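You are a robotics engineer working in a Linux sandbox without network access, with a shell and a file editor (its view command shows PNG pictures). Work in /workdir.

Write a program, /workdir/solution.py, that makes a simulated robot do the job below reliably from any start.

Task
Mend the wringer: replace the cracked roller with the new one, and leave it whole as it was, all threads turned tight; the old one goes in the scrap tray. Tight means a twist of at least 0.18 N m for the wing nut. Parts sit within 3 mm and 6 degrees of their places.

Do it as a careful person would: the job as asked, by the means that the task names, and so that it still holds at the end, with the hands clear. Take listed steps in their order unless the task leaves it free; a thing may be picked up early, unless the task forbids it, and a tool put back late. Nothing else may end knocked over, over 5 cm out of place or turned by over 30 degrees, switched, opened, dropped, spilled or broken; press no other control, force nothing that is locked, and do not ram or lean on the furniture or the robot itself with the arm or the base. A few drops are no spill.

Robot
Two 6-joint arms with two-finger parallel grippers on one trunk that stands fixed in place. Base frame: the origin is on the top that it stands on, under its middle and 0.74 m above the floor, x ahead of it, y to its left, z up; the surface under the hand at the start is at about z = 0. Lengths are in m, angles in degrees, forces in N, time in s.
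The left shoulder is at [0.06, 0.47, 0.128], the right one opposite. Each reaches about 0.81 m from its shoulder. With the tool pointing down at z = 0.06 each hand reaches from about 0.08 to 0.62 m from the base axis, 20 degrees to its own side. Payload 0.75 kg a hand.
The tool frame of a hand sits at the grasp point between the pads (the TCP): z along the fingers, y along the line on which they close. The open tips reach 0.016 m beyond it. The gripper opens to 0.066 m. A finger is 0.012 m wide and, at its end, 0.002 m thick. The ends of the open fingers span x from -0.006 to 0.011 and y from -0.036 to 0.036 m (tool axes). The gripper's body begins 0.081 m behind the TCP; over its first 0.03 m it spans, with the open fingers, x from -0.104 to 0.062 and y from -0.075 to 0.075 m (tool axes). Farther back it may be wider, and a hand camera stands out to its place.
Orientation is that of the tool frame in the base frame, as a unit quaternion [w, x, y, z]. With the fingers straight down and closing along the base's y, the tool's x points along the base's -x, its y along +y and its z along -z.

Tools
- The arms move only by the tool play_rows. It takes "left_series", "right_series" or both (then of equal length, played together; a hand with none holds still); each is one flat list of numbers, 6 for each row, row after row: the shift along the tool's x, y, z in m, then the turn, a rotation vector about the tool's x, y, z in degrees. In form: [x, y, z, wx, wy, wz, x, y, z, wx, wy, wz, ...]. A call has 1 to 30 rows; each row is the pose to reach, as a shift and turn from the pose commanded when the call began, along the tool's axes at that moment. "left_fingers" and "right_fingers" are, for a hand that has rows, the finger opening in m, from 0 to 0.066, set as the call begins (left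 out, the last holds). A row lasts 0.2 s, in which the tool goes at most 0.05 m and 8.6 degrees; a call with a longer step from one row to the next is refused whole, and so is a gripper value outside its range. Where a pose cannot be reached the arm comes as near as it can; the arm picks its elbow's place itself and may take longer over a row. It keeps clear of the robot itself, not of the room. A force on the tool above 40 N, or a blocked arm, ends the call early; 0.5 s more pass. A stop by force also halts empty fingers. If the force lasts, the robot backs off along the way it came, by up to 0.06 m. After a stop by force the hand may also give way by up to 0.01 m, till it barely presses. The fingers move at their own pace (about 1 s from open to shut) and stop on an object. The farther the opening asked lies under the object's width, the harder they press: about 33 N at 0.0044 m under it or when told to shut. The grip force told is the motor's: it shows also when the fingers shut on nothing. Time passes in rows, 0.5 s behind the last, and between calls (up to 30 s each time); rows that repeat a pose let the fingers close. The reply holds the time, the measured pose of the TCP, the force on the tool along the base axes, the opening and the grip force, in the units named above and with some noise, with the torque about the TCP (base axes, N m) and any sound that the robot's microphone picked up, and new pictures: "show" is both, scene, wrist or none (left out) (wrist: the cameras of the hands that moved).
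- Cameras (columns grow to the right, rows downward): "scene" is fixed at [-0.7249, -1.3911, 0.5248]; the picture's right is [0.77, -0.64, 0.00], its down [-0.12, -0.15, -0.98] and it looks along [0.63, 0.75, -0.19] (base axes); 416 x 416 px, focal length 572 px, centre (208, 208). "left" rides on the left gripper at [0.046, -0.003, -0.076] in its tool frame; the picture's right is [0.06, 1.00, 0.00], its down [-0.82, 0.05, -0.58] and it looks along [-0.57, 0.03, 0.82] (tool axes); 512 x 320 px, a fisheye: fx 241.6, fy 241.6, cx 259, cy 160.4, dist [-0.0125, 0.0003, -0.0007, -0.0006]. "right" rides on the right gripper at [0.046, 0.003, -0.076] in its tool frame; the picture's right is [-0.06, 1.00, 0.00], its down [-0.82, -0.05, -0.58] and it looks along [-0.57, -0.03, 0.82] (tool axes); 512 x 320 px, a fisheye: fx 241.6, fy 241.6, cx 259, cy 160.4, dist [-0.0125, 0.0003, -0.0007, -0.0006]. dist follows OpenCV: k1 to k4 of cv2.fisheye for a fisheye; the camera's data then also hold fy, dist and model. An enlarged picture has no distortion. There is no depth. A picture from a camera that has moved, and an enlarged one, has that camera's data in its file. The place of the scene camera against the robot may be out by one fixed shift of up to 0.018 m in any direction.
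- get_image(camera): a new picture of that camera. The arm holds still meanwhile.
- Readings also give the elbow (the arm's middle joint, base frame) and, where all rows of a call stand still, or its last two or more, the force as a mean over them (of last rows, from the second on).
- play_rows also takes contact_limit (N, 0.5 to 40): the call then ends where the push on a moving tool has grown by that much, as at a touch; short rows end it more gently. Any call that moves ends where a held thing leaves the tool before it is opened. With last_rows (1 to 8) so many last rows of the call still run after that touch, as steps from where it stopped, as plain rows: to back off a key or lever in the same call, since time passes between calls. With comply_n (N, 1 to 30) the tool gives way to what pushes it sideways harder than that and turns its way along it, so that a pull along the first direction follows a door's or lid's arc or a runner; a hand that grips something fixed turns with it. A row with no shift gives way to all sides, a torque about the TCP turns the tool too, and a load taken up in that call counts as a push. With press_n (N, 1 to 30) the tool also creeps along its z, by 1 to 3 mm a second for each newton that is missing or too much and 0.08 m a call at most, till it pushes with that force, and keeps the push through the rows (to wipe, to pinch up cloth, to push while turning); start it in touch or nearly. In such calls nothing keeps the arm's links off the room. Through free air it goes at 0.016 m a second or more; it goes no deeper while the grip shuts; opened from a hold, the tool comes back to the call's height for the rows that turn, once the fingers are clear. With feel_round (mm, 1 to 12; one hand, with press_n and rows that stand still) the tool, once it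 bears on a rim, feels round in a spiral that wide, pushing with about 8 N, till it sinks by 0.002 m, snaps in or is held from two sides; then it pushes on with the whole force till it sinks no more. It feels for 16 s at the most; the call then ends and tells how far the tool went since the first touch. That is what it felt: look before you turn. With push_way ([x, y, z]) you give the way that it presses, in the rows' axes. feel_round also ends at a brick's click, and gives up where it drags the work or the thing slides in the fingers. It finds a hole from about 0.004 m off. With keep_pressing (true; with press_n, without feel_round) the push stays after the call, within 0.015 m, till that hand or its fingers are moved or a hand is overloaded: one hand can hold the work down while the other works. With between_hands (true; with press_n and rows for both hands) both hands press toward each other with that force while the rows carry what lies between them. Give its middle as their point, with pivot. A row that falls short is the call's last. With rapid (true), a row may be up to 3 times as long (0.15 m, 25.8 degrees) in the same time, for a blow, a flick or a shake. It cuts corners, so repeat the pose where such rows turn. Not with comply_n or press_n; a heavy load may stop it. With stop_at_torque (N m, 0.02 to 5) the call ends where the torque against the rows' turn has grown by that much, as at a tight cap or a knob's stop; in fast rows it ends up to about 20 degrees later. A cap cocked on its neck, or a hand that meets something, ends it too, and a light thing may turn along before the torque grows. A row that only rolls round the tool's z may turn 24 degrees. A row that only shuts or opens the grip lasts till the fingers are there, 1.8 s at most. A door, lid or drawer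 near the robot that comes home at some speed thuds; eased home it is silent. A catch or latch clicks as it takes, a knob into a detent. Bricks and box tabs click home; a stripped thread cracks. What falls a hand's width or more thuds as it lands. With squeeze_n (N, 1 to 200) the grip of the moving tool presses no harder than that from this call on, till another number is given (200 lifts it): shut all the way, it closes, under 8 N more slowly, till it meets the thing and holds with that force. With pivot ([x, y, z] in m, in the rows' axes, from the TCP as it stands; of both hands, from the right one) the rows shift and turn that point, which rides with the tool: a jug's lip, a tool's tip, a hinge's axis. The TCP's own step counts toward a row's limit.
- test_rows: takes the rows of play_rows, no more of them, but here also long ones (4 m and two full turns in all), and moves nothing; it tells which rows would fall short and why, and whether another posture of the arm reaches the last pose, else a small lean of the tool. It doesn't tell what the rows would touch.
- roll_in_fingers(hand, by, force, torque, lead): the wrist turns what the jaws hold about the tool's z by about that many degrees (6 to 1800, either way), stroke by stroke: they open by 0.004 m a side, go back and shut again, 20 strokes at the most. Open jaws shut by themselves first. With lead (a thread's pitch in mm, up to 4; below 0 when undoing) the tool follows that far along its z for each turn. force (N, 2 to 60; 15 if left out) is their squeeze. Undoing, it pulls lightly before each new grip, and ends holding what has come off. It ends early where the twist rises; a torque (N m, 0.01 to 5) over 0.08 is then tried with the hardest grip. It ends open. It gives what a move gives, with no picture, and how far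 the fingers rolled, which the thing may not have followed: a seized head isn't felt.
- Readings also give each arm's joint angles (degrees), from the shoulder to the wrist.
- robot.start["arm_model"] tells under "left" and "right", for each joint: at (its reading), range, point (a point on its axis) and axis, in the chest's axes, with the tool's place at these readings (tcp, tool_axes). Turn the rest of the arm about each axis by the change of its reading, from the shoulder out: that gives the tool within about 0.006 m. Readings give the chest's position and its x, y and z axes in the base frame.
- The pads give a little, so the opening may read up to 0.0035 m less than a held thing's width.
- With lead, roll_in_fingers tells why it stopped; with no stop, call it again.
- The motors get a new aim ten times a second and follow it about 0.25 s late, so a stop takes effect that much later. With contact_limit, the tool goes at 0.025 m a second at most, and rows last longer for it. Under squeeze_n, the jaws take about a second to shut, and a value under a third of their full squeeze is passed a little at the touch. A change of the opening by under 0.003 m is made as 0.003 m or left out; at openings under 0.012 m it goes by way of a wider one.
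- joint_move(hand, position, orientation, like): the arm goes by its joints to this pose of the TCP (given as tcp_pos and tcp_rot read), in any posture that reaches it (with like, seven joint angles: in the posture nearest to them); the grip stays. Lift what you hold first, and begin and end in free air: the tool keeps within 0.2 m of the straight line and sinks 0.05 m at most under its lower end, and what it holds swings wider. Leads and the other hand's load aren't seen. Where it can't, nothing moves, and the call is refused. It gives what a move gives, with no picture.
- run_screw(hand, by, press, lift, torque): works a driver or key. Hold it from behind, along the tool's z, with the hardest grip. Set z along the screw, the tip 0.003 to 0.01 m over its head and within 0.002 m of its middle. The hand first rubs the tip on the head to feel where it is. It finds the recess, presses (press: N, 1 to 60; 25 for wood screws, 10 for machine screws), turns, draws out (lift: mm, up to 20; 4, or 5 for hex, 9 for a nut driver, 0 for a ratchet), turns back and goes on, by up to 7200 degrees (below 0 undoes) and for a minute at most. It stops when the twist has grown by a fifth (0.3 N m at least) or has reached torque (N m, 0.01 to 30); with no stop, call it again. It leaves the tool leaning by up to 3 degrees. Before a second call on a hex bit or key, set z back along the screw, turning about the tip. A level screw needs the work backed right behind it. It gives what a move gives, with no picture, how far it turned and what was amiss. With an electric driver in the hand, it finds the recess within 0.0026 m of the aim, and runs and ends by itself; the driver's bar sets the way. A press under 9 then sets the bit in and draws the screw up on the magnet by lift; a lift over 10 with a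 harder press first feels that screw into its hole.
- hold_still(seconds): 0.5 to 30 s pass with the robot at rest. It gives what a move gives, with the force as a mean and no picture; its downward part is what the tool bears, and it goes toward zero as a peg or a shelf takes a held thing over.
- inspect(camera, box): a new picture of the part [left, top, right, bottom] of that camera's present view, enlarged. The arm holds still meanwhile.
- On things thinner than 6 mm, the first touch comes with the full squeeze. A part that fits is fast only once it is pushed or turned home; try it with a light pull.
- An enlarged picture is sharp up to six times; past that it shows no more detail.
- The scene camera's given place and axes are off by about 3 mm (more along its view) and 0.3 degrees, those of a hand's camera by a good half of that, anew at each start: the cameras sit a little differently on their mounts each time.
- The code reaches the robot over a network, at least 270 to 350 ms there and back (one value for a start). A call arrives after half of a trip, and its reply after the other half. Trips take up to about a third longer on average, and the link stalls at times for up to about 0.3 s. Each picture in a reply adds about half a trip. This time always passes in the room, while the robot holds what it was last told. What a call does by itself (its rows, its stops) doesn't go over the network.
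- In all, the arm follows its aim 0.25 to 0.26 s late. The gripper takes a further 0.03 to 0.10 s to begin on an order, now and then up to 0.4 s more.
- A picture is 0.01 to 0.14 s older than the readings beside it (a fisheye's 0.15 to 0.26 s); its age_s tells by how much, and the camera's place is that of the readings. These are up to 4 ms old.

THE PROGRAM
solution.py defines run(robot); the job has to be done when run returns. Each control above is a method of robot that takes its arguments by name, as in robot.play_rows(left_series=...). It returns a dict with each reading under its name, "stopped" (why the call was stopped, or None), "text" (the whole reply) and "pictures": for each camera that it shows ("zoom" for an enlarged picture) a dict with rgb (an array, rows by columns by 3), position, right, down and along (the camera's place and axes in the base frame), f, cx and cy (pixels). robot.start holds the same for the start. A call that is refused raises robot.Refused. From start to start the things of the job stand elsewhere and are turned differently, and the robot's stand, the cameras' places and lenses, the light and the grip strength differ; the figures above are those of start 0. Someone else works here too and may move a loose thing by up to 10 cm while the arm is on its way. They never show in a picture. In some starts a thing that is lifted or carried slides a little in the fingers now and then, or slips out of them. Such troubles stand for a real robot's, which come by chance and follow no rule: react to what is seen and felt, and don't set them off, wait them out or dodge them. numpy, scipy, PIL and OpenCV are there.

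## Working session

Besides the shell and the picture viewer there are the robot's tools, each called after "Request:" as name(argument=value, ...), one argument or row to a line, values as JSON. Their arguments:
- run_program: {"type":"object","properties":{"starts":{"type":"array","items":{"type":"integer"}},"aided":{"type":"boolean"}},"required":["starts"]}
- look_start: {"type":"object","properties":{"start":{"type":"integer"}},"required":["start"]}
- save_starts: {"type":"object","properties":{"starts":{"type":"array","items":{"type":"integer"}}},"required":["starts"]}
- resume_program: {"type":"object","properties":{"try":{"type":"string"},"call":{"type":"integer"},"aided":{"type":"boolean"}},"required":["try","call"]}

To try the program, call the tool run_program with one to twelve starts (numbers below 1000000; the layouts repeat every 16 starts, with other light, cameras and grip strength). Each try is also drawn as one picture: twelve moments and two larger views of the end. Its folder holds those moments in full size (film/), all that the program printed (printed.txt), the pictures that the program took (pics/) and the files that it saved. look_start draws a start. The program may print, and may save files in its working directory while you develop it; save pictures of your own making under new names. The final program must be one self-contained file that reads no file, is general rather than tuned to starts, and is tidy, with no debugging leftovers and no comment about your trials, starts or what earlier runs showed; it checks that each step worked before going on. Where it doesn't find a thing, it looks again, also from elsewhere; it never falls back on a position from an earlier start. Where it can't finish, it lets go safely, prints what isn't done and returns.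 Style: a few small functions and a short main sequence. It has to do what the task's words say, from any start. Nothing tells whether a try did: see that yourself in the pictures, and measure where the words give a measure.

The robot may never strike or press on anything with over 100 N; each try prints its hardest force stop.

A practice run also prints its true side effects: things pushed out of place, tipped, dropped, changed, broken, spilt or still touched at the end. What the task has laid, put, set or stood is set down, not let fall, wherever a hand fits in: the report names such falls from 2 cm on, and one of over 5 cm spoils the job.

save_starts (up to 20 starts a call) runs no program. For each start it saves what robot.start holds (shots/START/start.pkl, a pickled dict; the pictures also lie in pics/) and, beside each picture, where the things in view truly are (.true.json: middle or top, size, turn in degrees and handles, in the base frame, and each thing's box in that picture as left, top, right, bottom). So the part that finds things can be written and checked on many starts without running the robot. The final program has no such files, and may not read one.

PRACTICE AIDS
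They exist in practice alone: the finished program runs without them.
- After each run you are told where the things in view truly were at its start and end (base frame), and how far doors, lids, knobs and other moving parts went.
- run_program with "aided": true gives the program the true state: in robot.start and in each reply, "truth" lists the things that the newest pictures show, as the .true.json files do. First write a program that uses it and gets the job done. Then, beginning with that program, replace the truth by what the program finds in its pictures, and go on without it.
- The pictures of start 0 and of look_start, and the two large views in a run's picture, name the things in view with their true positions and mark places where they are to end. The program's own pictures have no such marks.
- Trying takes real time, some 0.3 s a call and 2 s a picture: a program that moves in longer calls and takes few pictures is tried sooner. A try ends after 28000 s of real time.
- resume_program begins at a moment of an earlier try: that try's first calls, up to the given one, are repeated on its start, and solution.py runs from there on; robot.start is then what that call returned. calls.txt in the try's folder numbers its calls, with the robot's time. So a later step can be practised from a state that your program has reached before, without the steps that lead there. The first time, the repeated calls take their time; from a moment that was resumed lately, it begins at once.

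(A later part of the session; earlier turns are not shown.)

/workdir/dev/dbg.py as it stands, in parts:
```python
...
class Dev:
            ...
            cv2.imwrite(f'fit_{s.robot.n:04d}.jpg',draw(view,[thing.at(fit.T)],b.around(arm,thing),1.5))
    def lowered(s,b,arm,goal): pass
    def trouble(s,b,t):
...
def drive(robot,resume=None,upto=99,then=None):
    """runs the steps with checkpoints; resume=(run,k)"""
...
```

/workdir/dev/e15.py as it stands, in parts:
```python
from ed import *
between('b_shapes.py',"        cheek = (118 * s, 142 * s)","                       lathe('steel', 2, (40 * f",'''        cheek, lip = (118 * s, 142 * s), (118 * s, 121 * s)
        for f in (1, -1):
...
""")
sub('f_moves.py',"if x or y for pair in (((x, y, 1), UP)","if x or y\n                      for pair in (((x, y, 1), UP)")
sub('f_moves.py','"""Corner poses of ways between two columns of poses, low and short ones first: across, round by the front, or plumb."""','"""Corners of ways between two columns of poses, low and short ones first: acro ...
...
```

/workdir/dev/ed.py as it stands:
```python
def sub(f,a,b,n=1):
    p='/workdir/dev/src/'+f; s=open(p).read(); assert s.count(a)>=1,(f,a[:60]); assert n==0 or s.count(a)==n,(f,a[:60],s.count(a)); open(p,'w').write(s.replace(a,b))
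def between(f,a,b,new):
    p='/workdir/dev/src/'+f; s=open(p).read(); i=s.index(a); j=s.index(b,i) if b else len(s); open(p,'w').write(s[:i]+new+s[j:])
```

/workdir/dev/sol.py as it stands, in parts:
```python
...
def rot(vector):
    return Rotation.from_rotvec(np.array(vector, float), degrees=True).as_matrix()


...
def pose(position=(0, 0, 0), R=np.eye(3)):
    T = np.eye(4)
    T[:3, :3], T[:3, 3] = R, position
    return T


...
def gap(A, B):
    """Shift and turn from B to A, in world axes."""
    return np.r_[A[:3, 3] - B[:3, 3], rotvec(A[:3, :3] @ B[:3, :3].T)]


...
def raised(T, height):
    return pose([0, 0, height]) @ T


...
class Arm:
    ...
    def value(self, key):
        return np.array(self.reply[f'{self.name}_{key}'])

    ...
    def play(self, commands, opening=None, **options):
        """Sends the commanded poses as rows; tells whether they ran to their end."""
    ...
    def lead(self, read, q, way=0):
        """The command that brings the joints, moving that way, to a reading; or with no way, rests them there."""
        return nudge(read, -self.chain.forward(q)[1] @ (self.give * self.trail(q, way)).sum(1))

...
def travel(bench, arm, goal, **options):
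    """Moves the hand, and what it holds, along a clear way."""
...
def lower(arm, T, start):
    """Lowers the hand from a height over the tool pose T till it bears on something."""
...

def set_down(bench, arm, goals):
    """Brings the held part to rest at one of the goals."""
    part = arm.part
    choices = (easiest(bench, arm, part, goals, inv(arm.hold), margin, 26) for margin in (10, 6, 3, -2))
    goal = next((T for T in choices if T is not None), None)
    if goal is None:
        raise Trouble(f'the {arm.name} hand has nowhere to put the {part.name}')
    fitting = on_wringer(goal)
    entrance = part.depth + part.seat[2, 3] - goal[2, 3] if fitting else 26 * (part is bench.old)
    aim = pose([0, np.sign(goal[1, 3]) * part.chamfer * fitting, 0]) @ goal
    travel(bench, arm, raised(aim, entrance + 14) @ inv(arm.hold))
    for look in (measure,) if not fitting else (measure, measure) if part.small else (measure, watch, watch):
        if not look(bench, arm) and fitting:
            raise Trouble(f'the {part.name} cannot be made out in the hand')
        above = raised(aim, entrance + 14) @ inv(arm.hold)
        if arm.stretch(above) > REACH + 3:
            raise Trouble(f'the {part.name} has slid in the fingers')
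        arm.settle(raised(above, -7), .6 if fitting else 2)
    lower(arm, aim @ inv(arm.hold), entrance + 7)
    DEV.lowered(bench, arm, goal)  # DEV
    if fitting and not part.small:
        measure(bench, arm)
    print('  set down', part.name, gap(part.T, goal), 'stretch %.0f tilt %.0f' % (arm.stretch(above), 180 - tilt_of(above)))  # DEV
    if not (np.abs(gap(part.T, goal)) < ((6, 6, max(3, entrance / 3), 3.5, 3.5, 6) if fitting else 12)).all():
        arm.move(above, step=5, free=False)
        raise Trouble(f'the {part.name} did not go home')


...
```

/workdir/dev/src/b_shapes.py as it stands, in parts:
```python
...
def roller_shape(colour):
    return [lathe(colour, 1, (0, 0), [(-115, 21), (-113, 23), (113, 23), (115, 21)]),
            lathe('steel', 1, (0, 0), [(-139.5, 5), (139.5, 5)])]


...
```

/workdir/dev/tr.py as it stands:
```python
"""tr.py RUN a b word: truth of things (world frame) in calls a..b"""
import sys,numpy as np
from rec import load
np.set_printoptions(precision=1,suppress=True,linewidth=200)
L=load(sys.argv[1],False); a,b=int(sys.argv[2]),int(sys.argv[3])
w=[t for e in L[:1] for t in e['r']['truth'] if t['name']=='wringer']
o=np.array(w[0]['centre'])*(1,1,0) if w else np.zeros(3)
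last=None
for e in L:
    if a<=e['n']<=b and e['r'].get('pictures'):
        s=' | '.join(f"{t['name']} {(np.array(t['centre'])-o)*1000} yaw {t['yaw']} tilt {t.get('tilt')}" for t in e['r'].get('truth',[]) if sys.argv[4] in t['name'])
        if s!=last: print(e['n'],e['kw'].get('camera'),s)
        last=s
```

Request:
run_program(
  starts=[80,81,86,87,88,89,82,83,84,85,91,95],
  aided=true,
)

```text
start 80: the program ran to its end; ended at 334 s after 161 calls; force stops 0; side effects: none; picture: runs/028_start80/film.png
truly, at the start (base frame, m): new roller middle [0.311, 0.174, 0.028], turned 35.0 degrees; pressure bar middle [0.31, -0.06, 0.165], turned -90.0 degrees; sprung bearing middle [0.31, 0.071, 0.13], turned -90.0 degrees; sprung bearing middle [0.31, -0.192, 0.13], turned -90.0 degrees; wing nut middle [0.31, 0.1, 0.184], turned -90.0 degrees; wing nut middle [0.31, -0.22, 0.184], turned -90.0 degrees; cracked roller middle [0.31, -0.06, 0.102], turned -90.0 degrees; scrap top [0.36, -0.39, 0.004], turned -90.0 degrees; wringer handwheel middle [0.31, -0.09, 0.057], turned to 0.0 degrees (shut 0.0, open 360.0); roller cradle middle [0.379, 0.241, 0.021], turned 1.0 degrees; wringer leaflet middle [0.587, -0.032, 0.133], turned -95.0 degrees; scrap tray middle [0.36, -0.39, 0.015], turned -90.0 degrees
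truly, at the end (base frame, m): new roller middle [0.311, 0.174, 0.028], turned 35.0 degrees; pressure bar middle [0.31, -0.06, 0.165], turned -90.0 degrees; sprung bearing middle [0.31, 0.071, 0.13], turned -90.0 degrees; sprung bearing middle [0.31, -0.192, 0.13], turned -90.0 degrees; wing nut middle [0.169, 0.219, 0.011], turned -90.0 degrees; wing nut middle [0.31, -0.22, 0.184], turned -90.0 degrees; cracked roller middle [0.31, -0.06, 0.102], turned -90.0 degrees; scrap top [0.36, -0.39, 0.004], turned -90.0 degrees; scrap tray middle [0.36, -0.39, 0.015], turned -90.0 degrees; roller cradle middle [0.379, 0.241, 0.021], turned 1.0 degrees; wringer handwheel middle [0.31, -0.09, 0.057], turned to 0.0 degrees (shut 0.0, open 360.0)
truly, parts that move: wringer handwheel turns from 0 (shut) to 360 (open) degrees: 0 at the start, 0 to 0 on the way, 0 at the end
mode ('set_down', 1)
1 done | injected; not done: taking off the left wing nut, taking off the right wing nut, taking ou

start 81: the program ran to its end; ended at 584 s after 294 calls; force stops 0; side effects: none; picture: runs/028_start81/film.png
truly, at the start (base frame, m): new roller middle [0.244, 0.158, 0.023], turned -180.0 degrees; pressure bar middle [0.31, -0.06, 0.165], turned -90.0 degrees; sprung bearing middle [0.31, 0.071, 0.13], turned -90.0 degrees; sprung bearing middle [0.31, -0.192, 0.13], turned -90.0 degrees; wing nut middle [0.31, 0.1, 0.184], turned -90.0 degrees; wing nut middle [0.31, -0.22, 0.184], turned -90.0 degrees; cracked roller middle [0.31, -0.06, 0.102], turned -90.0 degrees; scrap top [0.36, -0.39, 0.004], turned -90.0 degrees; wringer handwheel middle [0.31, -0.09, 0.057], turned to 0.0 degrees (shut 0.0, open 360.0); roller cradle middle [0.35,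 0.24, 0.021], turned 0.0 degrees; wringer leaflet middle [0.573, -0.055, 0.133], turned -93.0 degrees; scrap tray middle [0.36, -0.39, 0.015], turned -90.0 degrees
truly, at the end (base frame, m): new roller middle [0.244, 0.158, 0.023], turned -180.0 degrees; pressure bar middle [0.191, -0.1, 0.008], turned -90.0 degrees; sprung bearing middle [0.31, 0.071, 0.13], turned -90.0 degrees; sprung bearing middle [0.31, -0.192, 0.13], turned -90.0 degrees; wing nut middle [0.151, 0.26, 0.011], turned -90.0 degrees; wing nut middle [0.112, -0.239, 0.011], turned 90.0 degrees; cracked roller middle [0.31, -0.06, 0.102], turned -90.0 degrees; scrap top [0.36, -0.39, 0.004], turned -90.0 degrees; scrap tray middle [0.36, -0.39, 0.015], turned -90.0 degrees; roller cradle middle [0.35, 0.24, 0.021], turned 0.0 degrees; wringer handwheel middle [0.31, -0.09, 0.057], turned to 0.0 degrees (shut 0.0, open 360.0)
truly, parts that move: wringer handwheel turns from 0 (shut) to 360 (open) degrees: 0 at the start, 0 to 0 on the way, 0 at the end
mode ('lower', 3)
3 done | injected; not done: taking out the pressure bar, taking out the left bearing, taking out t

start 86: the program ran to its end; ended at 156 s after 69 calls; force stops 0; side effects: none; picture: runs/028_start86/film.png
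truly, at the start (base frame, m): new roller middle [0.228, 0.06, 0.023], turned 83.0 degrees; pressure bar middle [0.31, -0.06, 0.165], turned -90.0 degrees; sprung bearing middle [0.31, 0.071, 0.13], turned -90.0 degrees; sprung bearing middle [0.31, -0.192, 0.13], turned -90.0 degrees; wing nut middle [0.31, 0.1, 0.184], turned -90.0 degrees; wing nut middle [0.31, -0.22, 0.184], turned -90.0 degrees; cracked roller middle [0.31, -0.06, 0.102], turned -90.0 degrees; scrap top [0.36, -0.39, 0.004], turned -90.0 degrees; wringer handwheel middle [0.31, -0.09, 0.057], turned to 0.0 degrees (shut 0.0, open 360.0); roller cradle middle [0.35, 0.24, 0.021], turned 0.0 degrees; wringer leaflet middle [0.586, -0.103, 0.133], turned -95.0 degrees; scrap tray middle [0.36, -0.39, 0.015], turned -90.0 degrees
truly, at the end (base frame, m): new roller middle [0.228, 0.06, 0.023], turned 83.0 degrees; pressure bar middle [0.31, -0.06, 0.165], turned -90.0 degrees; sprung bearing middle [0.31, 0.071, 0.13], turned -90.0 degrees; sprung bearing middle [0.31, -0.192, 0.13], turned -90.0 degrees; wing nut middle [0.31, 0.1, 0.185], turned -91.0 degrees; wing nut middle [0.31, -0.22, 0.184], turned -90.0 degrees; cracked roller middle [0.31, -0.06, 0.102], turned -90.0 degrees; scrap top [0.36, -0.39, 0.004], turned -90.0 degrees; scrap tray middle [0.36, -0.39, 0.015], turned -90.0 degrees; roller cradle middle [0.35, 0.24, 0.021], turned 0.0 degrees; wringer handwheel middle [0.31, -0.09, 0.057], turned to 0.0 degrees (shut 0.0, open 360.0)
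truly, parts that move: wringer handwheel turns from 0 (shut) to 360 (open) degrees: 0 at the start, 0 to 0 on the way, 0 at the end
mode ('stroke', 3)
1 done | injected; not done: taking off the left wing nut, taking off the right wing nut, taking ou

start 87: the program ran to its end; ended at 605 s after 308 calls; force stops 0; side effects: none; picture: runs/028_start87/film.png
truly, at the start (base frame, m): new roller middle [0.154, 0.143, 0.023], turned 25.0 degrees; pressure bar middle [0.31, -0.06, 0.165], turned -90.0 degrees; sprung bearing middle [0.31, 0.071, 0.13], turned -90.0 degrees; sprung bearing middle [0.31, -0.192, 0.13], turned -90.0 degrees; wing nut middle [0.31, 0.1, 0.184], turned -90.0 degrees; wing nut middle [0.31, -0.22, 0.184], turned -90.0 degrees; cracked roller middle [0.31, -0.06, 0.102], turned -90.0 degrees; scrap top [0.36, -0.39, 0.004], turned -90.0 degrees; wringer handwheel middle [0.31, -0.09, 0.057], turned to 0.0 degrees (shut 0.0, open 360.0); roller cradle middle [0.295, 0.236, 0.021], turned -14.0 degrees; wringer leaflet middle [0.59, -0.028, 0.133], turned -95.0 degrees; scrap tray middle [0.36, -0.39, 0.015], turned -90.0 degrees
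truly, at the end (base frame, m): new roller middle [0.154, 0.143, 0.023], turned 25.0 degrees; pressure bar middle [0.192, -0.099, 0.008], turned -90.0 degrees; sprung bearing middle [0.272, 0.34, 0.026], turned -90.0 degrees; sprung bearing middle [0.31, -0.192, 0.13], turned -90.0 degrees; wing nut middle [0.092, 0.22, 0.011], turned -89.0 degrees; wing nut middle [0.293, -0.517, 0.011], turned 90.0 degrees; cracked roller middle [0.31, -0.06, 0.102], turned -90.0 degrees; scrap top [0.36, -0.39, 0.004], turned -90.0 degrees; scrap tray middle [0.36, -0.39, 0.015], turned -90.0 degrees; roller cradle middle [0.295, 0.236, 0.021], turned -14.0 degrees; wringer handwheel middle [0.31, -0.09, 0.057], turned to 0.0 degrees (shut 0.0, open 360.0)
truly, parts that move: wringer handwheel turns from 0 (shut) to 360 (open) degrees: 0 at the start, 0 to 0 on the way, 0 at the end
mode ('set_down', 4)
4 done | injected; not done: taking out the left bearing, taking out the right bearing, scrapping t

start 88: the program ran to its end; ended at 777 s after 386 calls; force stops 0; side effects: none; picture: runs/028_start88/film.png
truly, at the start (base frame, m): new roller middle [0.224, 0.183, 0.031], turned -129.0 degrees; pressure bar middle [0.31, -0.06, 0.165], turned -90.0 degrees; sprung bearing middle [0.31, 0.071, 0.13], turned -90.0 degrees; sprung bearing middle [0.31, -0.192, 0.13], turned -90.0 degrees; wing nut middle [0.31, 0.1, 0.184], turned -90.0 degrees; wing nut middle [0.31, -0.22, 0.184], turned -90.0 degrees; cracked roller middle [0.31, -0.06, 0.102], turned -90.0 degrees; scrap top [0.36, -0.39, 0.004], turned -90.0 degrees; wringer handwheel middle [0.31, -0.09, 0.057], turned to 0.0 degrees (shut 0.0, open 360.0); wringer leaflet middle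 [0.576, -0.046, 0.133], turned -96.0 degrees; roller cradle middle [0.263, 0.212, 0.021], turned -5.0 degrees; scrap tray middle [0.36, -0.39, 0.015], turned -90.0 degrees
truly, at the end (base frame, m): new roller middle [0.224, 0.183, 0.031], turned -129.0 degrees; pressure bar middle [0.391, -0.518, 0.008], turned 0.0 degrees; sprung bearing middle [0.192, 0.019, 0.026], turned -92.0 degrees; sprung bearing middle [0.133, -0.239, 0.026], turned -90.0 degrees; wing nut middle [0.271, 0.38, 0.011], turned 90.0 degrees; wing nut middle [0.192, -0.258, 0.011], turned -90.0 degrees; cracked roller middle [0.431, -0.04, 0.023], turned -90.0 degrees; scrap top [0.36, -0.39, 0.004], turned -90.0 degrees; scrap tray middle [0.36, -0.39, 0.015], turned -90.0 degrees; roller cradle middle [0.263, 0.212, 0.021], turned -5.0 degrees; wringer handwheel middle [0.31, -0.09, 0.057], turned to 0.0 degrees (shut 0.0, open 360.0)
truly, parts that move: wringer handwheel turns from 0 (shut) to 360 (open) degrees: 0 at the start, 0 to 0 on the way, 0 at the end
mode ('set_down', 6)
6 done | injected; not done: scrapping the cracked roller, putting in the new roller, putting in th

start 89: the program ran to its end; ended at 868 s after 420 calls; force stops 0; side effects: none; picture: runs/028_start89/film.png
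truly, at the start (base frame, m): new roller middle [0.232, 0.054, 0.023], turned 86.0 degrees; pressure bar middle [0.31, -0.06, 0.165], turned -90.0 degrees; sprung bearing middle [0.31, 0.071, 0.13], turned -90.0 degrees; sprung bearing middle [0.31, -0.192, 0.13], turned -90.0 degrees; wing nut middle [0.31, 0.1, 0.184], turned -90.0 degrees; wing nut middle [0.31, -0.22, 0.184], turned -90.0 degrees; cracked roller middle [0.31, -0.06, 0.102], turned -90.0 degrees; scrap top [0.36, -0.39, 0.004], turned -90.0 degrees; wringer handwheel middle [0.31, -0.09, 0.057], turned to 0.0 degrees (shut 0.0, open 360.0); wringer leaflet middle [0.509, -0.089, 0.133], turned -92.0 degrees; scrap tray middle [0.36, -0.39, 0.015], turned -90.0 degrees; roller cradle middle [0.35, 0.24, 0.021], turned 0.0 degrees
truly, at the end (base frame, m): new roller middle [0.471, -0.557, 0.023], turned 0.0 degrees; pressure bar middle [0.152, -0.14, 0.008], turned -90.0 degrees; sprung bearing middle [0.151, 0.139, 0.026], turned -90.0 degrees; sprung bearing middle [0.351, -0.498, 0.026], turned -90.0 degrees; wing nut middle [0.151, 0.219, 0.011], turned -90.0 degrees; wing nut middle [0.291, -0.519, 0.011], turned 90.0 degrees; cracked roller middle [0.362, -0.389, 0.027], turned -180.0 degrees; scrap top [0.361, -0.39, 0.004], turned -90.0 degrees; scrap tray middle [0.361, -0.39, 0.015], turned -90.0 degrees; roller cradle middle [0.35, 0.24, 0.021], turned 0.0 degrees; wringer handwheel middle [0.31, -0.09, 0.057], turned to 0.0 degrees (shut 0.0, open 360.0); wringer leaflet middle [0.509, -0.089, 0.133], turned -92.0 degrees
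truly, parts that move: wringer handwheel turns from 0 (shut) to 360 (open) degrees: 0 at the start, 0 to 0 on the way, 0 at the end
mode ('lower', 'new')
7 done | injected; not done: putting in the new roller, putting in the left bearing, putting in the

start 82: the program ran to its end; ended at 1720 s after 821 calls; force stops 0; side effects: none; picture: runs/028_start82/film.png
truly, at the start (base frame, m): new roller middle [0.285, 0.117, 0.028], turned -135.0 degrees; pressure bar middle [0.31, -0.11, 0.165], turned -90.0 degrees; sprung bearing middle [0.31, 0.021, 0.13], turned -90.0 degrees; sprung bearing middle [0.31, -0.242, 0.13], turned -90.0 degrees; wing nut middle [0.31, 0.05, 0.184], turned -90.0 degrees; wing nut middle [0.31, -0.27, 0.184], turned -90.0 degrees; cracked roller middle [0.31, -0.11, 0.102], turned -90.0 degrees; scrap top [0.36, -0.44, 0.004], turned -90.0 degrees; wringer handwheel middle [0.31, -0.14, 0.057], turned to 0.0 degrees (shut 0.0, open 360.0); wringer leaflet middle [0.535, -0.097, 0.133], turned -84.0 degrees; scrap tray middle [0.36, -0.44, 0.015], turned -90.0 degrees; roller cradle middle [0.317, 0.201, 0.021], turned 6.0 degrees
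truly, at the end (base frame, m): new roller middle [0.31, -0.111, 0.102], turned -90.0 degrees; pressure bar middle [0.311, -0.111, 0.165], turned -90.0 degrees; sprung bearing middle [0.31, 0.021, 0.13], turned -90.0 degrees; sprung bearing middle [0.31, -0.242, 0.13], turned -90.0 degrees; wing nut middle [0.31, 0.05, 0.184], turned 37.0 degrees; wing nut middle [0.31, -0.27, 0.184], turned -57.0 degrees; cracked roller middle [0.364, -0.438, 0.027], turned -180.0 degrees; scrap top [0.361, -0.44, 0.004], turned -90.0 degrees; scrap tray middle [0.361, -0.44, 0.015], turned -90.0 degrees; roller cradle middle [0.317, 0.201, 0.021], turned 6.0 degrees; wringer handwheel middle [0.31, -0.14, 0.057], turned to 0.0 degrees (shut 0.0, open 360.0); wringer leaflet middle [0.535, -0.097, 0.133], turned -84.0 degrees
truly, parts that move: wringer handwheel turns from 0 (shut) to 360 (open) degrees: 0 at the start, 0 to 0 on the way, 0 at the end
mode None
14 done | the right wing nut did not go home @ 698 | the right wing nut did not go home @ 708

start 83: the program ran to its end; ended at 1652 s after 811 calls; force stops 0; side effects: none; picture: runs/028_start83/film.png
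truly, at the start (base frame, m): new roller middle [0.259, 0.102, 0.023], turned -157.0 degrees; pressure bar middle [0.31, -0.11, 0.165], turned -90.0 degrees; sprung bearing middle [0.31, 0.021, 0.13], turned -90.0 degrees; sprung bearing middle [0.31, -0.242, 0.13], turned -90.0 degrees; wing nut middle [0.31, 0.05, 0.184], turned -90.0 degrees; wing nut middle [0.31, -0.27, 0.184], turned -90.0 degrees; cracked roller middle [0.31, -0.11, 0.102], turned -90.0 degrees; scrap top [0.36, -0.44, 0.004], turned -90.0 degrees; wringer handwheel middle [0.31, -0.14, 0.057], turned to 0.0 degrees (shut 0.0, open 360.0); scrap tray middle [0.36, -0.44, 0.015], turned -90.0 degrees; wringer leaflet middle [0.583, -0.108, 0.133], turned -88.0 degrees; roller cradle middle [0.291, 0.218, 0.021], turned 21.0 degrees
truly, at the end (base frame, m): new roller middle [0.309, -0.111, 0.102], turned -90.0 degrees; pressure bar middle [0.311, -0.11, 0.165], turned -90.0 degrees; sprung bearing middle [0.31, 0.021, 0.13], turned -90.0 degrees; wing nut middle [0.31, 0.05, 0.184], turned 12.0 degrees; wing nut middle [0.31, -0.27, 0.184], turned -64.0 degrees; cracked roller middle [0.366, -0.439, 0.027], turned -180.0 degrees; scrap top [0.361, -0.44, 0.004], turned -90.0 degrees; scrap tray middle [0.361, -0.44, 0.015], turned -90.0 degrees; roller cradle middle [0.291, 0.218, 0.021], turned 21.0 degrees; wringer handwheel middle [0.31, -0.14, 0.057], turned to 0.0 degrees (shut 0.0, open 360.0)
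truly, parts that move: wringer handwheel turns from 0 (shut) to 360 (open) degrees: 0 at the start, 0 to 0 on the way, 0 at the end
mode None
14 done | the left bearing did not go home @ 458

start 84: the program ran to its end; ended at 1831 s after 902 calls; force stops 0; side effects: none; picture: runs/028_start84/film.png
truly, at the start (base frame, m): new roller middle [0.14, 0.133, 0.023], turned 45.0 degrees; pressure bar middle [0.26, -0.01, 0.165], turned -90.0 degrees; wing nut middle [0.26, 0.15, 0.184], turned -90.0 degrees; wing nut middle [0.26, -0.17, 0.184], turned -90.0 degrees; cracked roller middle [0.26, -0.01, 0.102], turned -90.0 degrees; scrap top [0.31, -0.34, 0.004], turned -90.0 degrees; wringer handwheel middle [0.26, -0.04, 0.057], turned to 0.0 degrees (shut 0.0, open 360.0); wringer leaflet middle [0.508, 0.092, 0.133], turned -79.0 degrees; scrap tray middle [0.31, -0.34, 0.015], turned -90.0 degrees; roller cradle middle [0.195, 0.255, 0.021], turned 15.0 degrees
truly, at the end (base frame, m): new roller middle [0.26, -0.011, 0.102], turned -90.0 degrees; pressure bar middle [0.261, -0.009, 0.165], turned -90.0 degrees; sprung bearing middle [0.26, -0.142, 0.13], turned -92.0 degrees; wing nut middle [0.26, 0.15, 0.184], turned -142.0 degrees; wing nut middle [0.26, -0.17, 0.184], turned 143.0 degrees; cracked roller middle [0.311, -0.339, 0.027], turned -180.0 degrees; scrap top [0.311, -0.339, 0.004], turned -90.0 degrees; scrap tray middle [0.311, -0.339, 0.015], turned -90.0 degrees; roller cradle middle [0.195, 0.257, 0.021], turned 15.0 degrees; wringer handwheel middle [0.26, -0.04, 0.057], turned to 0.0 degrees (shut 0.0, open 360.0); wringer leaflet middle [0.508, 0.092, 0.133], turned -79.0 degrees
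truly, parts that move: wringer handwheel turns from 0 (shut) to 360 (open) degrees: 0 at the start, 0 to 0 on the way, 0 at the end
mode None
14 done | the right bearing did not go home @ 526 | the pressure bar did not go home @ 577 | the left wing nut did not go home @ 631 | the right wing nut did not go home @ 771

start 85: the program ran to its end; ended at 2197 s after 1117 calls; force stops 0; side effects: none; picture: runs/028_start85/film.png
truly, at the start (base frame, m): new roller middle [0.396, 0.15, 0.028], turned -86.0 degrees; pressure bar middle [0.31, -0.06, 0.165], turned -90.0 degrees; sprung bearing middle [0.31, 0.071, 0.13], turned -90.0 degrees; sprung bearing middle [0.31, -0.192, 0.13], turned -90.0 degrees; wing nut middle [0.31, 0.1, 0.184], turned -90.0 degrees; wing nut middle [0.31, -0.22, 0.184], turned -90.0 degrees; cracked roller middle [0.31, -0.06, 0.102], turned -90.0 degrees; scrap top [0.36, -0.39, 0.004], turned -90.0 degrees; wringer handwheel middle [0.31, -0.09, 0.057], turned to 0.0 degrees (shut 0.0, open 360.0); wringer leaflet middle [0.53, -0.088, 0.133], turned -85.0 degrees; roller cradle middle [0.35, 0.24, 0.021], turned 0.0 degrees; scrap tray middle [0.36, -0.39, 0.015], turned -90.0 degrees
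truly, at the end (base frame, m): new roller middle [0.31, -0.061, 0.102], turned -90.0 degrees; pressure bar middle [0.309, -0.06, 0.165], turned -90.0 degrees; sprung bearing middle [0.31, 0.071, 0.13], turned -90.0 degrees; sprung bearing middle [0.31, -0.192, 0.13], turned -91.0 degrees; wing nut middle [0.31, 0.1, 0.184], turned -137.0 degrees; wing nut middle [0.31, -0.22, 0.184], turned 134.0 degrees; cracked roller middle [0.362, -0.387, 0.027], turned -180.0 degrees; scrap top [0.36, -0.39, 0.004], turned -90.0 degrees; scrap tray middle [0.36, -0.39, 0.015], turned -90.0 degrees; roller cradle middle [0.35, 0.24, 0.021], turned 0.0 degrees; wringer handwheel middle [0.31, -0.09, 0.057], turned to 0.0 degrees (shut 0.0, open 360.0)
truly, parts that move: wringer handwheel turns from 0 (shut) to 360 (open) degrees: 0 at the start, 0 to 0 on the way, 0 at the end
mode None
14 done | the left wing nut did not go home @ 794 | the thread did not take the left wing nut @ 812 | the left wing nut did not go home @ 853 | the right wing nut did not go home @ 996

start 91: the program ran to its end; ended at 2038 s after 965 calls; force stops 0; side effects: none; picture: runs/028_start91/film.png
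truly, at the start (base frame, m): new roller middle [0.226, 0.201, 0.031], turned -32.0 degrees; pressure bar middle [0.31, -0.11, 0.165], turned -90.0 degrees; sprung bearing middle [0.31, 0.022, 0.13], turned -90.0 degrees; sprung bearing middle [0.31, -0.242, 0.13], turned -90.0 degrees; wing nut middle [0.31, 0.05, 0.184], turned -90.0 degrees; wing nut middle [0.31, -0.27, 0.184], turned -90.0 degrees; cracked roller middle [0.31, -0.11, 0.102], turned -90.0 degrees; scrap top [0.36, -0.44, 0.004], turned -90.0 degrees; wringer handwheel middle [0.31, -0.14, 0.057], turned to 0.0 degrees (shut 0.0, open 360.0); wringer leaflet middle [0.492, -0.12, 0.133], turned -91.0 degrees; roller cradle middle [0.28, 0.219, 0.021], turned 11.0 degrees; scrap tray middle [0.36, -0.44, 0.015], turned -90.0 degrees
truly, at the end (base frame, m): new roller middle [0.31, -0.112, 0.102], turned -90.0 degrees; pressure bar middle [0.31, -0.111, 0.165], turned -90.0 degrees; sprung bearing middle [0.31, 0.022, 0.13], turned -90.0 degrees; sprung bearing middle [0.31, -0.242, 0.13], turned -89.0 degrees; wing nut middle [0.31, 0.05, 0.184], turned 38.0 degrees; wing nut middle [0.31, -0.27, 0.184], turned -56.0 degrees; cracked roller middle [0.364, -0.442, 0.027], turned 180.0 degrees; scrap top [0.361, -0.44, 0.004], turned -90.0 degrees; scrap tray middle [0.361, -0.44, 0.015], turned -90.0 degrees; roller cradle middle [0.28, 0.22, 0.021], turned 11.0 degrees; wringer handwheel middle [0.31, -0.14, 0.057], turned to 0.0 degrees (shut 0.0, open 360.0); wringer leaflet middle [0.492, -0.12, 0.133], turned -91.0 degrees
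truly, parts that move: wringer handwheel turns from 0 (shut) to 360 (open) degrees: 0 at the start, 0 to 0 on the way, 0 at the end
mode None
14 done | no hand can move the right wing nut @ 780 | no hand can move the right wing nut @ 780 | the right wing nut did not go home @ 828 | the right wing nut did not go home @ 843

start 95: the program ran to its end; ended at 1747 s after 838 calls; force stops 0; side effects: none; picture: runs/028_start95/film.png
truly, at the start (base frame, m): new roller middle [0.137, 0.283, 0.031], turned 33.0 degrees; pressure bar middle [0.26, 0.09, 0.165], turned -90.0 degrees; wing nut middle [0.26, 0.25, 0.184], turned -90.0 degrees; wing nut middle [0.26, -0.07, 0.184], turned -90.0 degrees; cracked roller middle [0.26, 0.09, 0.102], turned -90.0 degrees; scrap top [0.31, -0.24, 0.004], turned -90.0 degrees; roller cradle middle [0.199, 0.312, 0.021], turned 2.0 degrees; wringer handwheel middle [0.26, 0.06, 0.057], turned to 0.0 degrees (shut 0.0, open 360.0); wringer leaflet middle [0.482, 0.083, 0.133], turned -91.0 degrees; scrap tray middle [0.31, -0.24, 0.015], turned -90.0 degrees
truly, at the end (base frame, m): new roller middle [0.26, 0.089, 0.102], turned -90.0 degrees; pressure bar middle [0.261, 0.089, 0.165], turned -90.0 degrees; sprung bearing middle [0.26, -0.042, 0.13], turned -90.0 degrees; wing nut middle [0.26, 0.25, 0.184], turned 52.0 degrees; wing nut middle [0.26, -0.07, 0.184], turned -29.0 degrees; cracked roller middle [0.312, -0.235, 0.027], turned -180.0 degrees; scrap top [0.31, -0.24, 0.004], turned -90.0 degrees; roller cradle middle [0.199, 0.312, 0.021], turned 2.0 degrees; scrap tray middle [0.31, -0.24, 0.015], turned -90.0 degrees; wringer handwheel middle [0.26, 0.06, 0.057], turned to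 0.0 degrees (shut 0.0, open 360.0); wringer leaflet middle [0.482, 0.083, 0.133], turned -91.0 degrees
truly, parts that move: wringer handwheel turns from 0 (shut) to 360 (open) degrees: 0 at the start, 0 to 0 on the way, 0 at the end
mode None
14 done | the right bearing did not go home @ 506
```

```bash
cd /workdir; for s in 82 83 84 85 91 95; do echo "== $s"; sed -n '/done: scrapping/,/done: putting in the new/p' runs/028_start$s/detail.txt | grep -E "set down new|centre|fit new" | sed -E 's/ +/ /g; s/(\.[0-9])[0-9]+/\1/g; s/\[ /[/g' | sed -n '/set down/,$p' | cut -c1-70 | tr '\n' '|'; echo; (cd dev; python3 tr.py 028_start$s 380 760 "new roller" | grep -E " 10[0-3]\.\]" | awk '{$1="";$2=""; print}' | uniq | tail -3 | tr '\n' '|'); echo; done
```

```text
== 82
 set down new roller [0.2 -0.9 0.1 -0.3 -0.4 0.0] stretch 595 tilt 22| centre [0.2 -0.8 102.1 ] [5.1 -10.2 1.1]| centre [0.2 -0.8 102.0] [5.5 -13.7 -0.2]| centre [0.0 -0.2 101.9] [5.4 -15.1 1. ]| fit new roller [-0.4 1.2 0. 0.2 -0.0 -0.0] 0.9 182|
  new roller [ 310. -112. 102.] yaw -90.0 tilt 116|  new roller [ 310. -111. 102.] yaw -90.0 tilt 113|
== 83
 set down new roller [-0.6 -0.6 3.4 -1.0 -0.1 -0.3] stretch 581 tilt 2| centre [-1.1 -0.6 105.7 ] [2.3 -8.7 -5.8]| fit new roller [-0.7 -0.0 -1.4 0.0 0.0 -0.4] 0.6 123|
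  new roller [ 309. -111. 102.] yaw -90.0 tilt 135|
== 84
 set down new roller [0.7 -2.0 1.1 -0.1 -0.4 0.0] stretch 566 tilt 0| centre [0.6 -1.8 103.4] [0.4 -0.2 -6.4]| centre [0.7 -1.8 103.5] [2. -5.6 -5.9]| centre [0.7 -2. 103.1] [2.2 -10.1 -2. ]| centre [0.6 -1.6 103.1] [4.2 -10.7 -2.7]| centre [0.3 -0.5 103.1] [3.6 -12.1 -2. ]| fit new roller [-0.8 1.0 -1.1 0.1 0. -0.1] 0.9 168|
  new roller [261. -13. 103.] yaw -90.0 tilt 141|  new roller [260. -11. 102.] yaw -90.0 tilt 135|
== 85
 set down new roller [0.5 1.0 1.9 -0.1 -0.5 -0.0] stretch 586 tilt 13| centre [0.7 0.8 108.0] [-3.2 8.3 -8.5]| centre [1.1 0.2 110.5] [-3. 9.2 -7.3]| fit new roller [-0.6 -0.0 -0.0 0.0 0. -0.2] 0.4 186|
  new roller [311. -61. 103.] yaw -90.0 tilt 49|  new roller [310. -61. 102.] yaw -90.0 tilt 45|
== 91
 set down new roller [0.0 -2.0 -0.5 -0.2 -0.6 0.0] stretch 592 tilt 27| centre [0.2 -1.9 101.7] [0.4 -2.2 -5.1]| centre [0.3 -1.8 101.4] [3.5 -14.4 -0.8]| centre [-0.0 -0.5 101.3] [5.7 -14.7 -1.3]| fit new roller [-0.4 0.2 0.3 0.1 0. -0.2] 0.9 112|
  new roller [ 310. -112. 102.] yaw -90.0 tilt 20|  new roller [ 310. -112. 102.] yaw -90.0 tilt 23|
== 95
 set down new roller [0.6 -0.5 0.9 -0.2 -0.6 0.0] stretch 485 tilt 0| fit new roller [-1.3 0.5 -0.9 0.0 -0. 0.0] 1.0 171|
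  new roller [261. 89. 103.] yaw -90.0 tilt 8|  new roller [260. 89. 102.] yaw -90.0 tilt 0|
```

```bash
cd /workdir && for s in 85 91 84; do echo "== $s"; grep -E "^the|^no |^!!|^done: (put|screw|scrap)|STOP.*(force|held)" runs/028_start$s/detail.txt | sed -E 's/; the commanded.*//' | awk '/^!!/{printf " @%s",$4; next} {if($0!=p) printf "\n%s",substr($0,1,100); p=$0}'; echo; done
```

```text
== 85

done: scrapping the cracked roller
done: putting in the new roller
done: putting in the left bearing
done: putting in the right bearing
done: putting in the pressure bar
the thread did not take the left wing nut @562
the left wing nut did not go home @577
the thread did not take the left wing nut @595
the left wing nut did not go home @635 @647 @662
the thread did not take the left wing nut @706 @724
the left wing nut did not go home @740 @781 @794
the thread did not take the left wing nut @812
the left wing nut did not go home @853
done: screwing on the left wing nut
the right wing nut did not go home @996
done: screwing on the right wing nut
== 91

   STOP stopped in row 18 (right hand): the held thing left the tool
the right wing nut has slipped out of the fingers @258
no hand can move the right wing nut @263 @290
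   STOP stopped in row 4 (right hand): the held thing left the tool
the right hand was stopped on its way @337
the right wing nut did not stay where it was put @351
done: scrapping the cracked roller
done: putting in the new roller
done: putting in the left bearing
done: putting in the right bearing
done: putting in the pressure bar
done: screwing on the left wing nut
the right wing nut is not where it was @772
no hand can move the right wing nut @780 @780 @780
the right wing nut did not go home @828 @843
done: screwing on the right wing nut
== 84

done: scrapping the cracked roller
   STOP stopped in row 5 (left hand): the held thing left the tool
the new roller has slipped out of the fingers @408
done: putting in the new roller
done: putting in the left bearing
the right bearing did not go home @526
done: putting in the right bearing
the pressure bar did not go home @577
done: putting in the pressure bar
the left wing nut did not go home @631
done: screwing on the left wing nut
the right wing nut did not go home @771
done: screwing on the right wing nut
```

```bash
cd /workdir && sed -n '/done: putting in the pressure bar/,/done: screwing on the left/p' runs/028_start85/detail.txt | sed -E 's/ +/ /g; s/(\.[0-9]{2})[0-9]+/\1/g; s/\[ /[/g; s/left wing //' | cut -c1-105 | head -64; sed -n '/done: putting in the pressure bar/,/done: screwing on the left/p' runs/028_start85/detail.txt | grep -E "set down|^the" | sed -E 's/ +/ /g; s/\[ /[/g; s/left wing //' | cut -c1-60 | tail -22
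```

```text
done: putting in the pressure bar
 plan nut left False 3 26 tilt 0 [0. 1. 17.] [-9. 9.]
 travel right 14 [[-2.0, -1.0, 220.0], [-49.0, -322.0, 300.0]]
 travel left 14 [[-15.0, 217.0, 265.0], [-159.0, 281.0, 62.0]]
 cal left 2 [0. 0. 0. 0. 0. 0.] 0.00 0
 fit nut [-0.3 0.75 -0.93 -0. 0. -0.24] 0.87 90
 shut nut [0.17 0.22 0.03 -0.22 -0.04 -0.08] 16.8 [0.7 -0.4 0.6]
 cal left 2 [0. 0. 0. 0. 0. 0.] 0.00 0
 fit nut [0.05 0.07 -0.07 0.02 -0.09 -0.06] 0.85 91
 fit nut [-0.16 -0.66 1.24 0.03 -0.16 -0.09] 0.61 256
 travel left 14 [[-158.0, 283.0, 135.0], [2.0, 162.0, 225.0]]
 cal left 2 [-0.33 1.63 -1.49 -0.29 -0.27 0.06] 0.64 67
 fit nut [0.53 0.19 -0.24 0.05 0.04 0.85] 0.69 94 0.69 0.56 0.24
 fit nut [-0.04 0.08 0.21 -0.13 -0.1 -0.68] 0.64 254
 cal left 2 [-0.71 0.71 -1.82 -0.24 -0.29 -0.17] 0.68 72
 fit nut [-0. -0.12 -0.4 0.08 0.07 0.69] 0.78 94
 fit nut [-0.11 0.08 0.26 -0.07 -0.02 -0.76] 0.65 256
 lower 5.4 [0.18 -0.1 -1.69] [1.3 -2.1 0.6]
 lower 0.0 [-0.01 -0.11 2.75] [2.9 -2.3 6.4]
 lower -3.0 [0. -0.14 5.78] [0.1 -0.1 7.8]
 set down nut [0.06 -0.24 2.76 -0.47 -0.26 -0.03] stretch 532 tilt 0
 stroke -180 [0. -0.02 0.09] [0.6 -2.3 5.2]
 pull 8 2.8 [-2.2 2.5 -2.6]
 pull 14 9.0 [-2.3 3.7 -3. ]
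the thread did not take the nut
!! at call 562
 travel left 14 [[-1.0, 162.0, 225.0], [1.0, 161.0, 215.0]]
 cal left 2 [-0.52 0.24 -1. -0.08 -0.23 -0.1 ] 0.63 73
 fit nut [-0.04 -0.15 -0.45 -0. -0.04 0.22] 0.71 93
 fit nut [-0.06 -0.1 0.4 0.15 0.18 0.18] 0.67 255
 cal left 2 [0.38 0.5 -0.75 -0.17 -0.05 0.06] 0.61 59
 fit nut [-0.2 0.43 0.13 0.03 -0. 0.13] 0.72 94
 fit nut [-0. -0.01 0.44 -0.15 -0.15 -0.54] 0.65 256
 lower 5.4 [0.79 -1.09 0.83] [3.3 -4.1 0.8]
 lower 0.0 [0.52 -0.68 3.27] [0.3 -1.5 2.1]
 lower -3.0 [0.53 -0.61 6.31] [-1. 0.2 1.9]
 set down nut [0.67 -0.81 3.29 -0.82 -0.56 0.1 ] stretch 532 tilt 0
the nut did not go home
!! at call 577
 cal left 2 [-0.25 0.71 -1.31 -0.1 -0.18 -0.18] 0.70 71
 fit nut [0.41 -0.16 -0.79 0.09 0.08 0.79] 0.76 94
 fit nut [-0.01 0.08 0.12 -0.17 -0.14 -0.69] 0.63 256
 cal left 2 [-0.37 0.16 -0.74 -0.11 -0.14 -0.05] 0.63 67
 fit nut [0.3 -0.19 -0.11 0.05 0.04 0.62] 0.74 93
 fit nut [-0.15 0.04 0.14 -0.13 -0.11 -0.63] 0.66 256
 lower 5.4 [0.11 -0.84 -2.59] [-0.4 -1.3 0.5]
 lower 0.0 [-0.18 -0.44 2.65] [1.1 -2. 3.1]
 lower -3.0 [-0.16 -0.46 5.69] [-1.2 -0.2 4.2]
 set down nut [-0.09 -0.61 2.67 -0.65 -0.34 -0.09] stretch 532 tilt 0
 stroke -180 [0.07 0.02 0.07] [0.6 -1.4 0.6]
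 pull 8 4.5 [-2.7 3.3 -3.6]
 pull 14 10.8 [-2.5 4. -3.2]
the thread did not take the nut
!! at call 595
 travel left 14 [[-2.0, 162.0, 225.0], [-160.0, 282.0, 135.0]]
 cal left 2 [0. 0. 0. 0. 0. 0.] 0.00 0
 fit nut [-0.26 0.18 -0.52 0.02 0.07 -0.98] 0.82 92
 fit nut [-0.14 -0.31 0.66 0.02 -0.03 0.03] 0.59 255
 lower 0.0 [1.14 -0.65 0.29] [0.7 -0.3 -1.8]
 lower -3.0 [1.43 -1.16 3.21] [-1.1 3.4 8.2]
 lower -5.0 [1.33 -1.16 5.21] [-3.4 5.4 16.6]
 set down nut [1.38 -1.24 0.22 -0.29 -0.18 0.11] stretch 284 tilt 0
 cal left 2 [0. 0. 0. 0. 0. 0.] 0.00 0
 fit nut [0.06 0.23 -0.81 -0. 0. 0.14] 0.89 71
 set down nut [0.36 -0.42 3.2 -0.75 -0.49 0.01] stretch 533 
the nut did not go home
 set down nut [0.68 -0.72 3.33 -0.88 -0.52 0.07] stretch 532
the nut did not go home
 set down nut [1.5 -0.03 0.43 -0.3 -0.24 0.18] stretch 285 t
 set down nut [0. -0.99 2.93 -0.63 -0.46 -0.03] stretch 532 
the thread did not take the nut
 set down nut [0.2 -0.86 2.67 -0.65 -0.31 0.07] stretch 532 
the thread did not take the nut
 set down nut [0.35 -0.49 3.13 -0.55 -0.29 -0.03] stretch 53
the nut did not go home
 set down nut [1.25 -0.74 -2.65 -0.27 -0.03 0.27] stretch 28
 set down nut [0.86 -0.72 3.05 -0.64 -0.51 0.1 ] stretch 532
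the nut did not go home
 set down nut [0.32 -0.29 3.09 -0.53 -0.4 -0.04] stretch 532
the nut did not go home
 set down nut [0.44 -0.92 2.47 -0.45 -0.4 -0.04] stretch 533
the thread did not take the nut
 set down nut [0.49 -0.4 0.51 -0.12 -0.01 0.16] stretch 285 
 set down nut [0.71 -0.5 3.09 -0.36 -0.32 0.12] stretch 533 
the nut did not go home
 set down nut [-0.72 0.96 -0.78 -0.13 -0.09 0.06] stretch 53
```

```bash
cd /workdir/dev && python3 tr.py 028_start85 540 875 "wing nut" | sed -E 's/ +/ /g; s/\| wing nut \[ ?[0-9]+\. -[0-9]+\. +11\.\] yaw [-0-9.]+ tilt 0//; s/wing nut//' | awk '{k=$3 $4 $5 $6; if(k!=p) print; p=k}' | cut -c1-70 | head -50; grep mount ../runs/028_start85/detail.txt; ls ../runs/028_start85 | grep fit_05 | tr '\n' ' '
```

```text
543 left  [152. 221. 24.] yaw -90.0 tilt 0 
544 left  [152. 220. 24.] yaw -90.0 tilt 0 
546 left  [306. 96. 211.] yaw -131.0 tilt 0 
551 left  [311. 100. 202.] yaw -130.0 tilt 1 
564 left  [310. 100. 208.] yaw -130.0 tilt 1 
569 left  [310. 100. 202.] yaw -130.0 tilt 1 
579 left  [311. 99. 210.] yaw -130.0 tilt 0 
584 left  [312. 98. 206.] yaw -130.0 tilt 0 
598 left  [151. 221. 24.] yaw -91.0 tilt 1 
607 left  [152. 218. 11.] yaw -90.0 tilt 0 
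622 left  [152. 217. 24.] yaw -90.0 tilt 0 
625 left  [308. 97. 210.] yaw -131.0 tilt 1 
630 left  [310. 100. 203.] yaw -130.0 tilt 1 
637 left  [311. 99. 210.] yaw -130.0 tilt 0 
642 left  [311. 99. 203.] yaw -130.0 tilt 1 
643 left  [311. 100. 203.] yaw -130.0 tilt 1 
649 left  [310. 101. 210.] yaw -130.0 tilt 1 
654 left  [312. 98. 204.] yaw -131.0 tilt 0 
664 left  [152. 219. 24.] yaw -90.0 tilt 0 
673 left  [153. 219. 11.] yaw -90.0 tilt 0 
687 left  [154. 219. 25.] yaw -90.0 tilt 0 
690 left  [308. 98. 211.] yaw -131.0 tilt 1 
695 left  [311. 98. 202.] yaw -131.0 tilt 0 
708 left  [311. 98. 209.] yaw -130.0 tilt 1 
713 left  [310. 100. 203.] yaw -130.0 tilt 1 
727 left  [311. 98. 209.] yaw -131.0 tilt 1 
732 left  [311. 100. 204.] yaw -130.0 tilt 1 
742 left  [153. 219. 24.] yaw -84.0 tilt 0 
752 left  [152. 217. 11.] yaw -90.0 tilt 0 
766 left  [151. 217. 25.] yaw -90.0 tilt 0 
769 left  [306. 95. 209.] yaw -131.0 tilt 0 
774 left  [310. 100. 202.] yaw -130.0 tilt 1 
783 left  [311. 99. 210.] yaw -130.0 tilt 0 
788 left  [310. 101. 201.] yaw -131.0 tilt 1 
796 left  [311. 100. 210.] yaw -130.0 tilt 0 
801 left  [311. 98. 207.] yaw -130.0 tilt 0 
815 left  [153. 218. 26.] yaw -80.0 tilt 1 
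823 left  [152. 219. 11.] yaw -89.0 tilt 0 
837 left  [152. 219. 24.] yaw -89.0 tilt 0 
838 left  [152. 219. 25.] yaw -89.0 tilt 0 
840 left  [306. 95. 211.] yaw -126.0 tilt 0 
845 left  [310. 99. 202.] yaw -131.0 tilt 1 
855 left  [311. 98. 210.] yaw -130.0 tilt 1 
858 left  [311. 98. 203.] yaw -130.0 tilt 1 
871 left  [310. 100. 191.] yaw 59.0 tilt 0 
   mount left [[1.9, 3.2, -0.6], [1.9, 3.2, -0.6], [1.9, 3.2, -0.5], [1.9, 3.2, -0.4], [1.9, 3.2, -0.5]]
   mount right [[-1.0, 0.0, 2.9], [-1.0, 0.0, 3.0], [-1.0, 0.0, 2.9], [-1.0, 0.0, 3.0], [-1.0, 0.0, 3.0]]
   STOP stopped in row 4 (left hand): the torque grew by the amount asked; the commanded pose is now the measured one
   STOP stopped in row 3 (left hand): the torque grew by the amount asked; the commanded pose is now the measured one
   STOP stopped in row 4 (right hand): the torque grew by the amount asked; the commanded pose is now the measured one
   STOP stopped in row 3 (right hand): the torque grew by the amount asked; the commanded pose is now the measured one
fit_0505.jpg fit_0507.jpg fit_0512.jpg fit_0516.jpg fit_0528.jpg fit_0532.jpg fit_0543.jpg fit_0544.jpg fit_0546.jpg fit_0547.jpg fit_0551.jpg fit_0552.jpg fit_0564.jpg fit_0565.jpg fit_0569.jpg fit_0570.jpg fit_0579.jpg fit_0580.jpg fit_0584.jpg fit_0585.jpg fit_0598.jpg fit_0599.jpg 
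```

```bash
cd /workdir/dev && cat > e16.py <<'E'
from ed import *
sub('b_shapes.py',"[(-115, 21), (-113, 23), (113, 23), (115, 21)]","[(-114.5, 21), (-112.5, 23), (112.5, 23), (114.5, 21)]")
sub('f_moves.py','''def set_down(bench, arm, goals):''','''def wiggle(arm):
    """Rubs the part round on what it bears on, so that it can drop into its seat."""
    start = raised(arm.lead(arm.read, arm.q), -4)
    spiral = [pose(rot([0, 0, 45 * k]) @ (2 + k / 6, 0, 0)) @ start for k in range(17)]
    arm.play([*spiral, start])


def set_down(bench, arm, goals):''')
sub('f_moves.py','''    DEV.lowered(bench, arm, goal)  # DEV
''','''    if fitting and part.small and gap(part.T, goal)[2] > 1.5:
        print('  stuck', part.name, gap(part.T, goal)[:3])  # DEV
        wiggle(arm)
        print('  wiggled', gap(part.T, goal)[:3], arm.value('contact_force'))  # DEV
        lower(arm, aim @ inv(arm.hold), max(0, gap(part.T, goal)[2]))
''')
sub('f_moves.py','''    travel(bench, arm, raised(aim, entrance + 14) @ inv(arm.hold))
''','''    aim = DEV.bias(part, fitting) @ aim  # DEV
    travel(bench, arm, raised(aim, entrance + 14) @ inv(arm.hold))
''')
E
python3 e16.py && python3 build.py && sed -i 's/    def lowered(s,b,arm,goal): pass/    def bias(s,part,fitting): return np.eye(4)/' dbg.py && cp sol.py old/sol29.py && timeout 200 python3 mock.py q 0 && cat > ../solution.py <<'E'
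import sys; sys.path.insert(0,'/workdir/dev')
from dbg import *
import random
def run(robot):
    rng=random.Random(str(robot.start['left_tcp_pos'])); B={}
    def bias(part,fitting):
        if not (fitting and part.small): return np.eye(4)
        if part.name not in B:
            B[part.name]=rot([0,0,rng.uniform(0,360)])@(2,0,0) if 'nut' in part.name else np.array([rng.uniform(-1,1),-np.sign(part.seat[1,3])*rng.choice([1.8,1.8,-1.5]),0])
            print('  bias',part.name,B[part.name])
        return pose(B[part.name])
    DEV.bias=bias
    drive(robot)
E
```

```text
===== 0 31s robot 806 s
```

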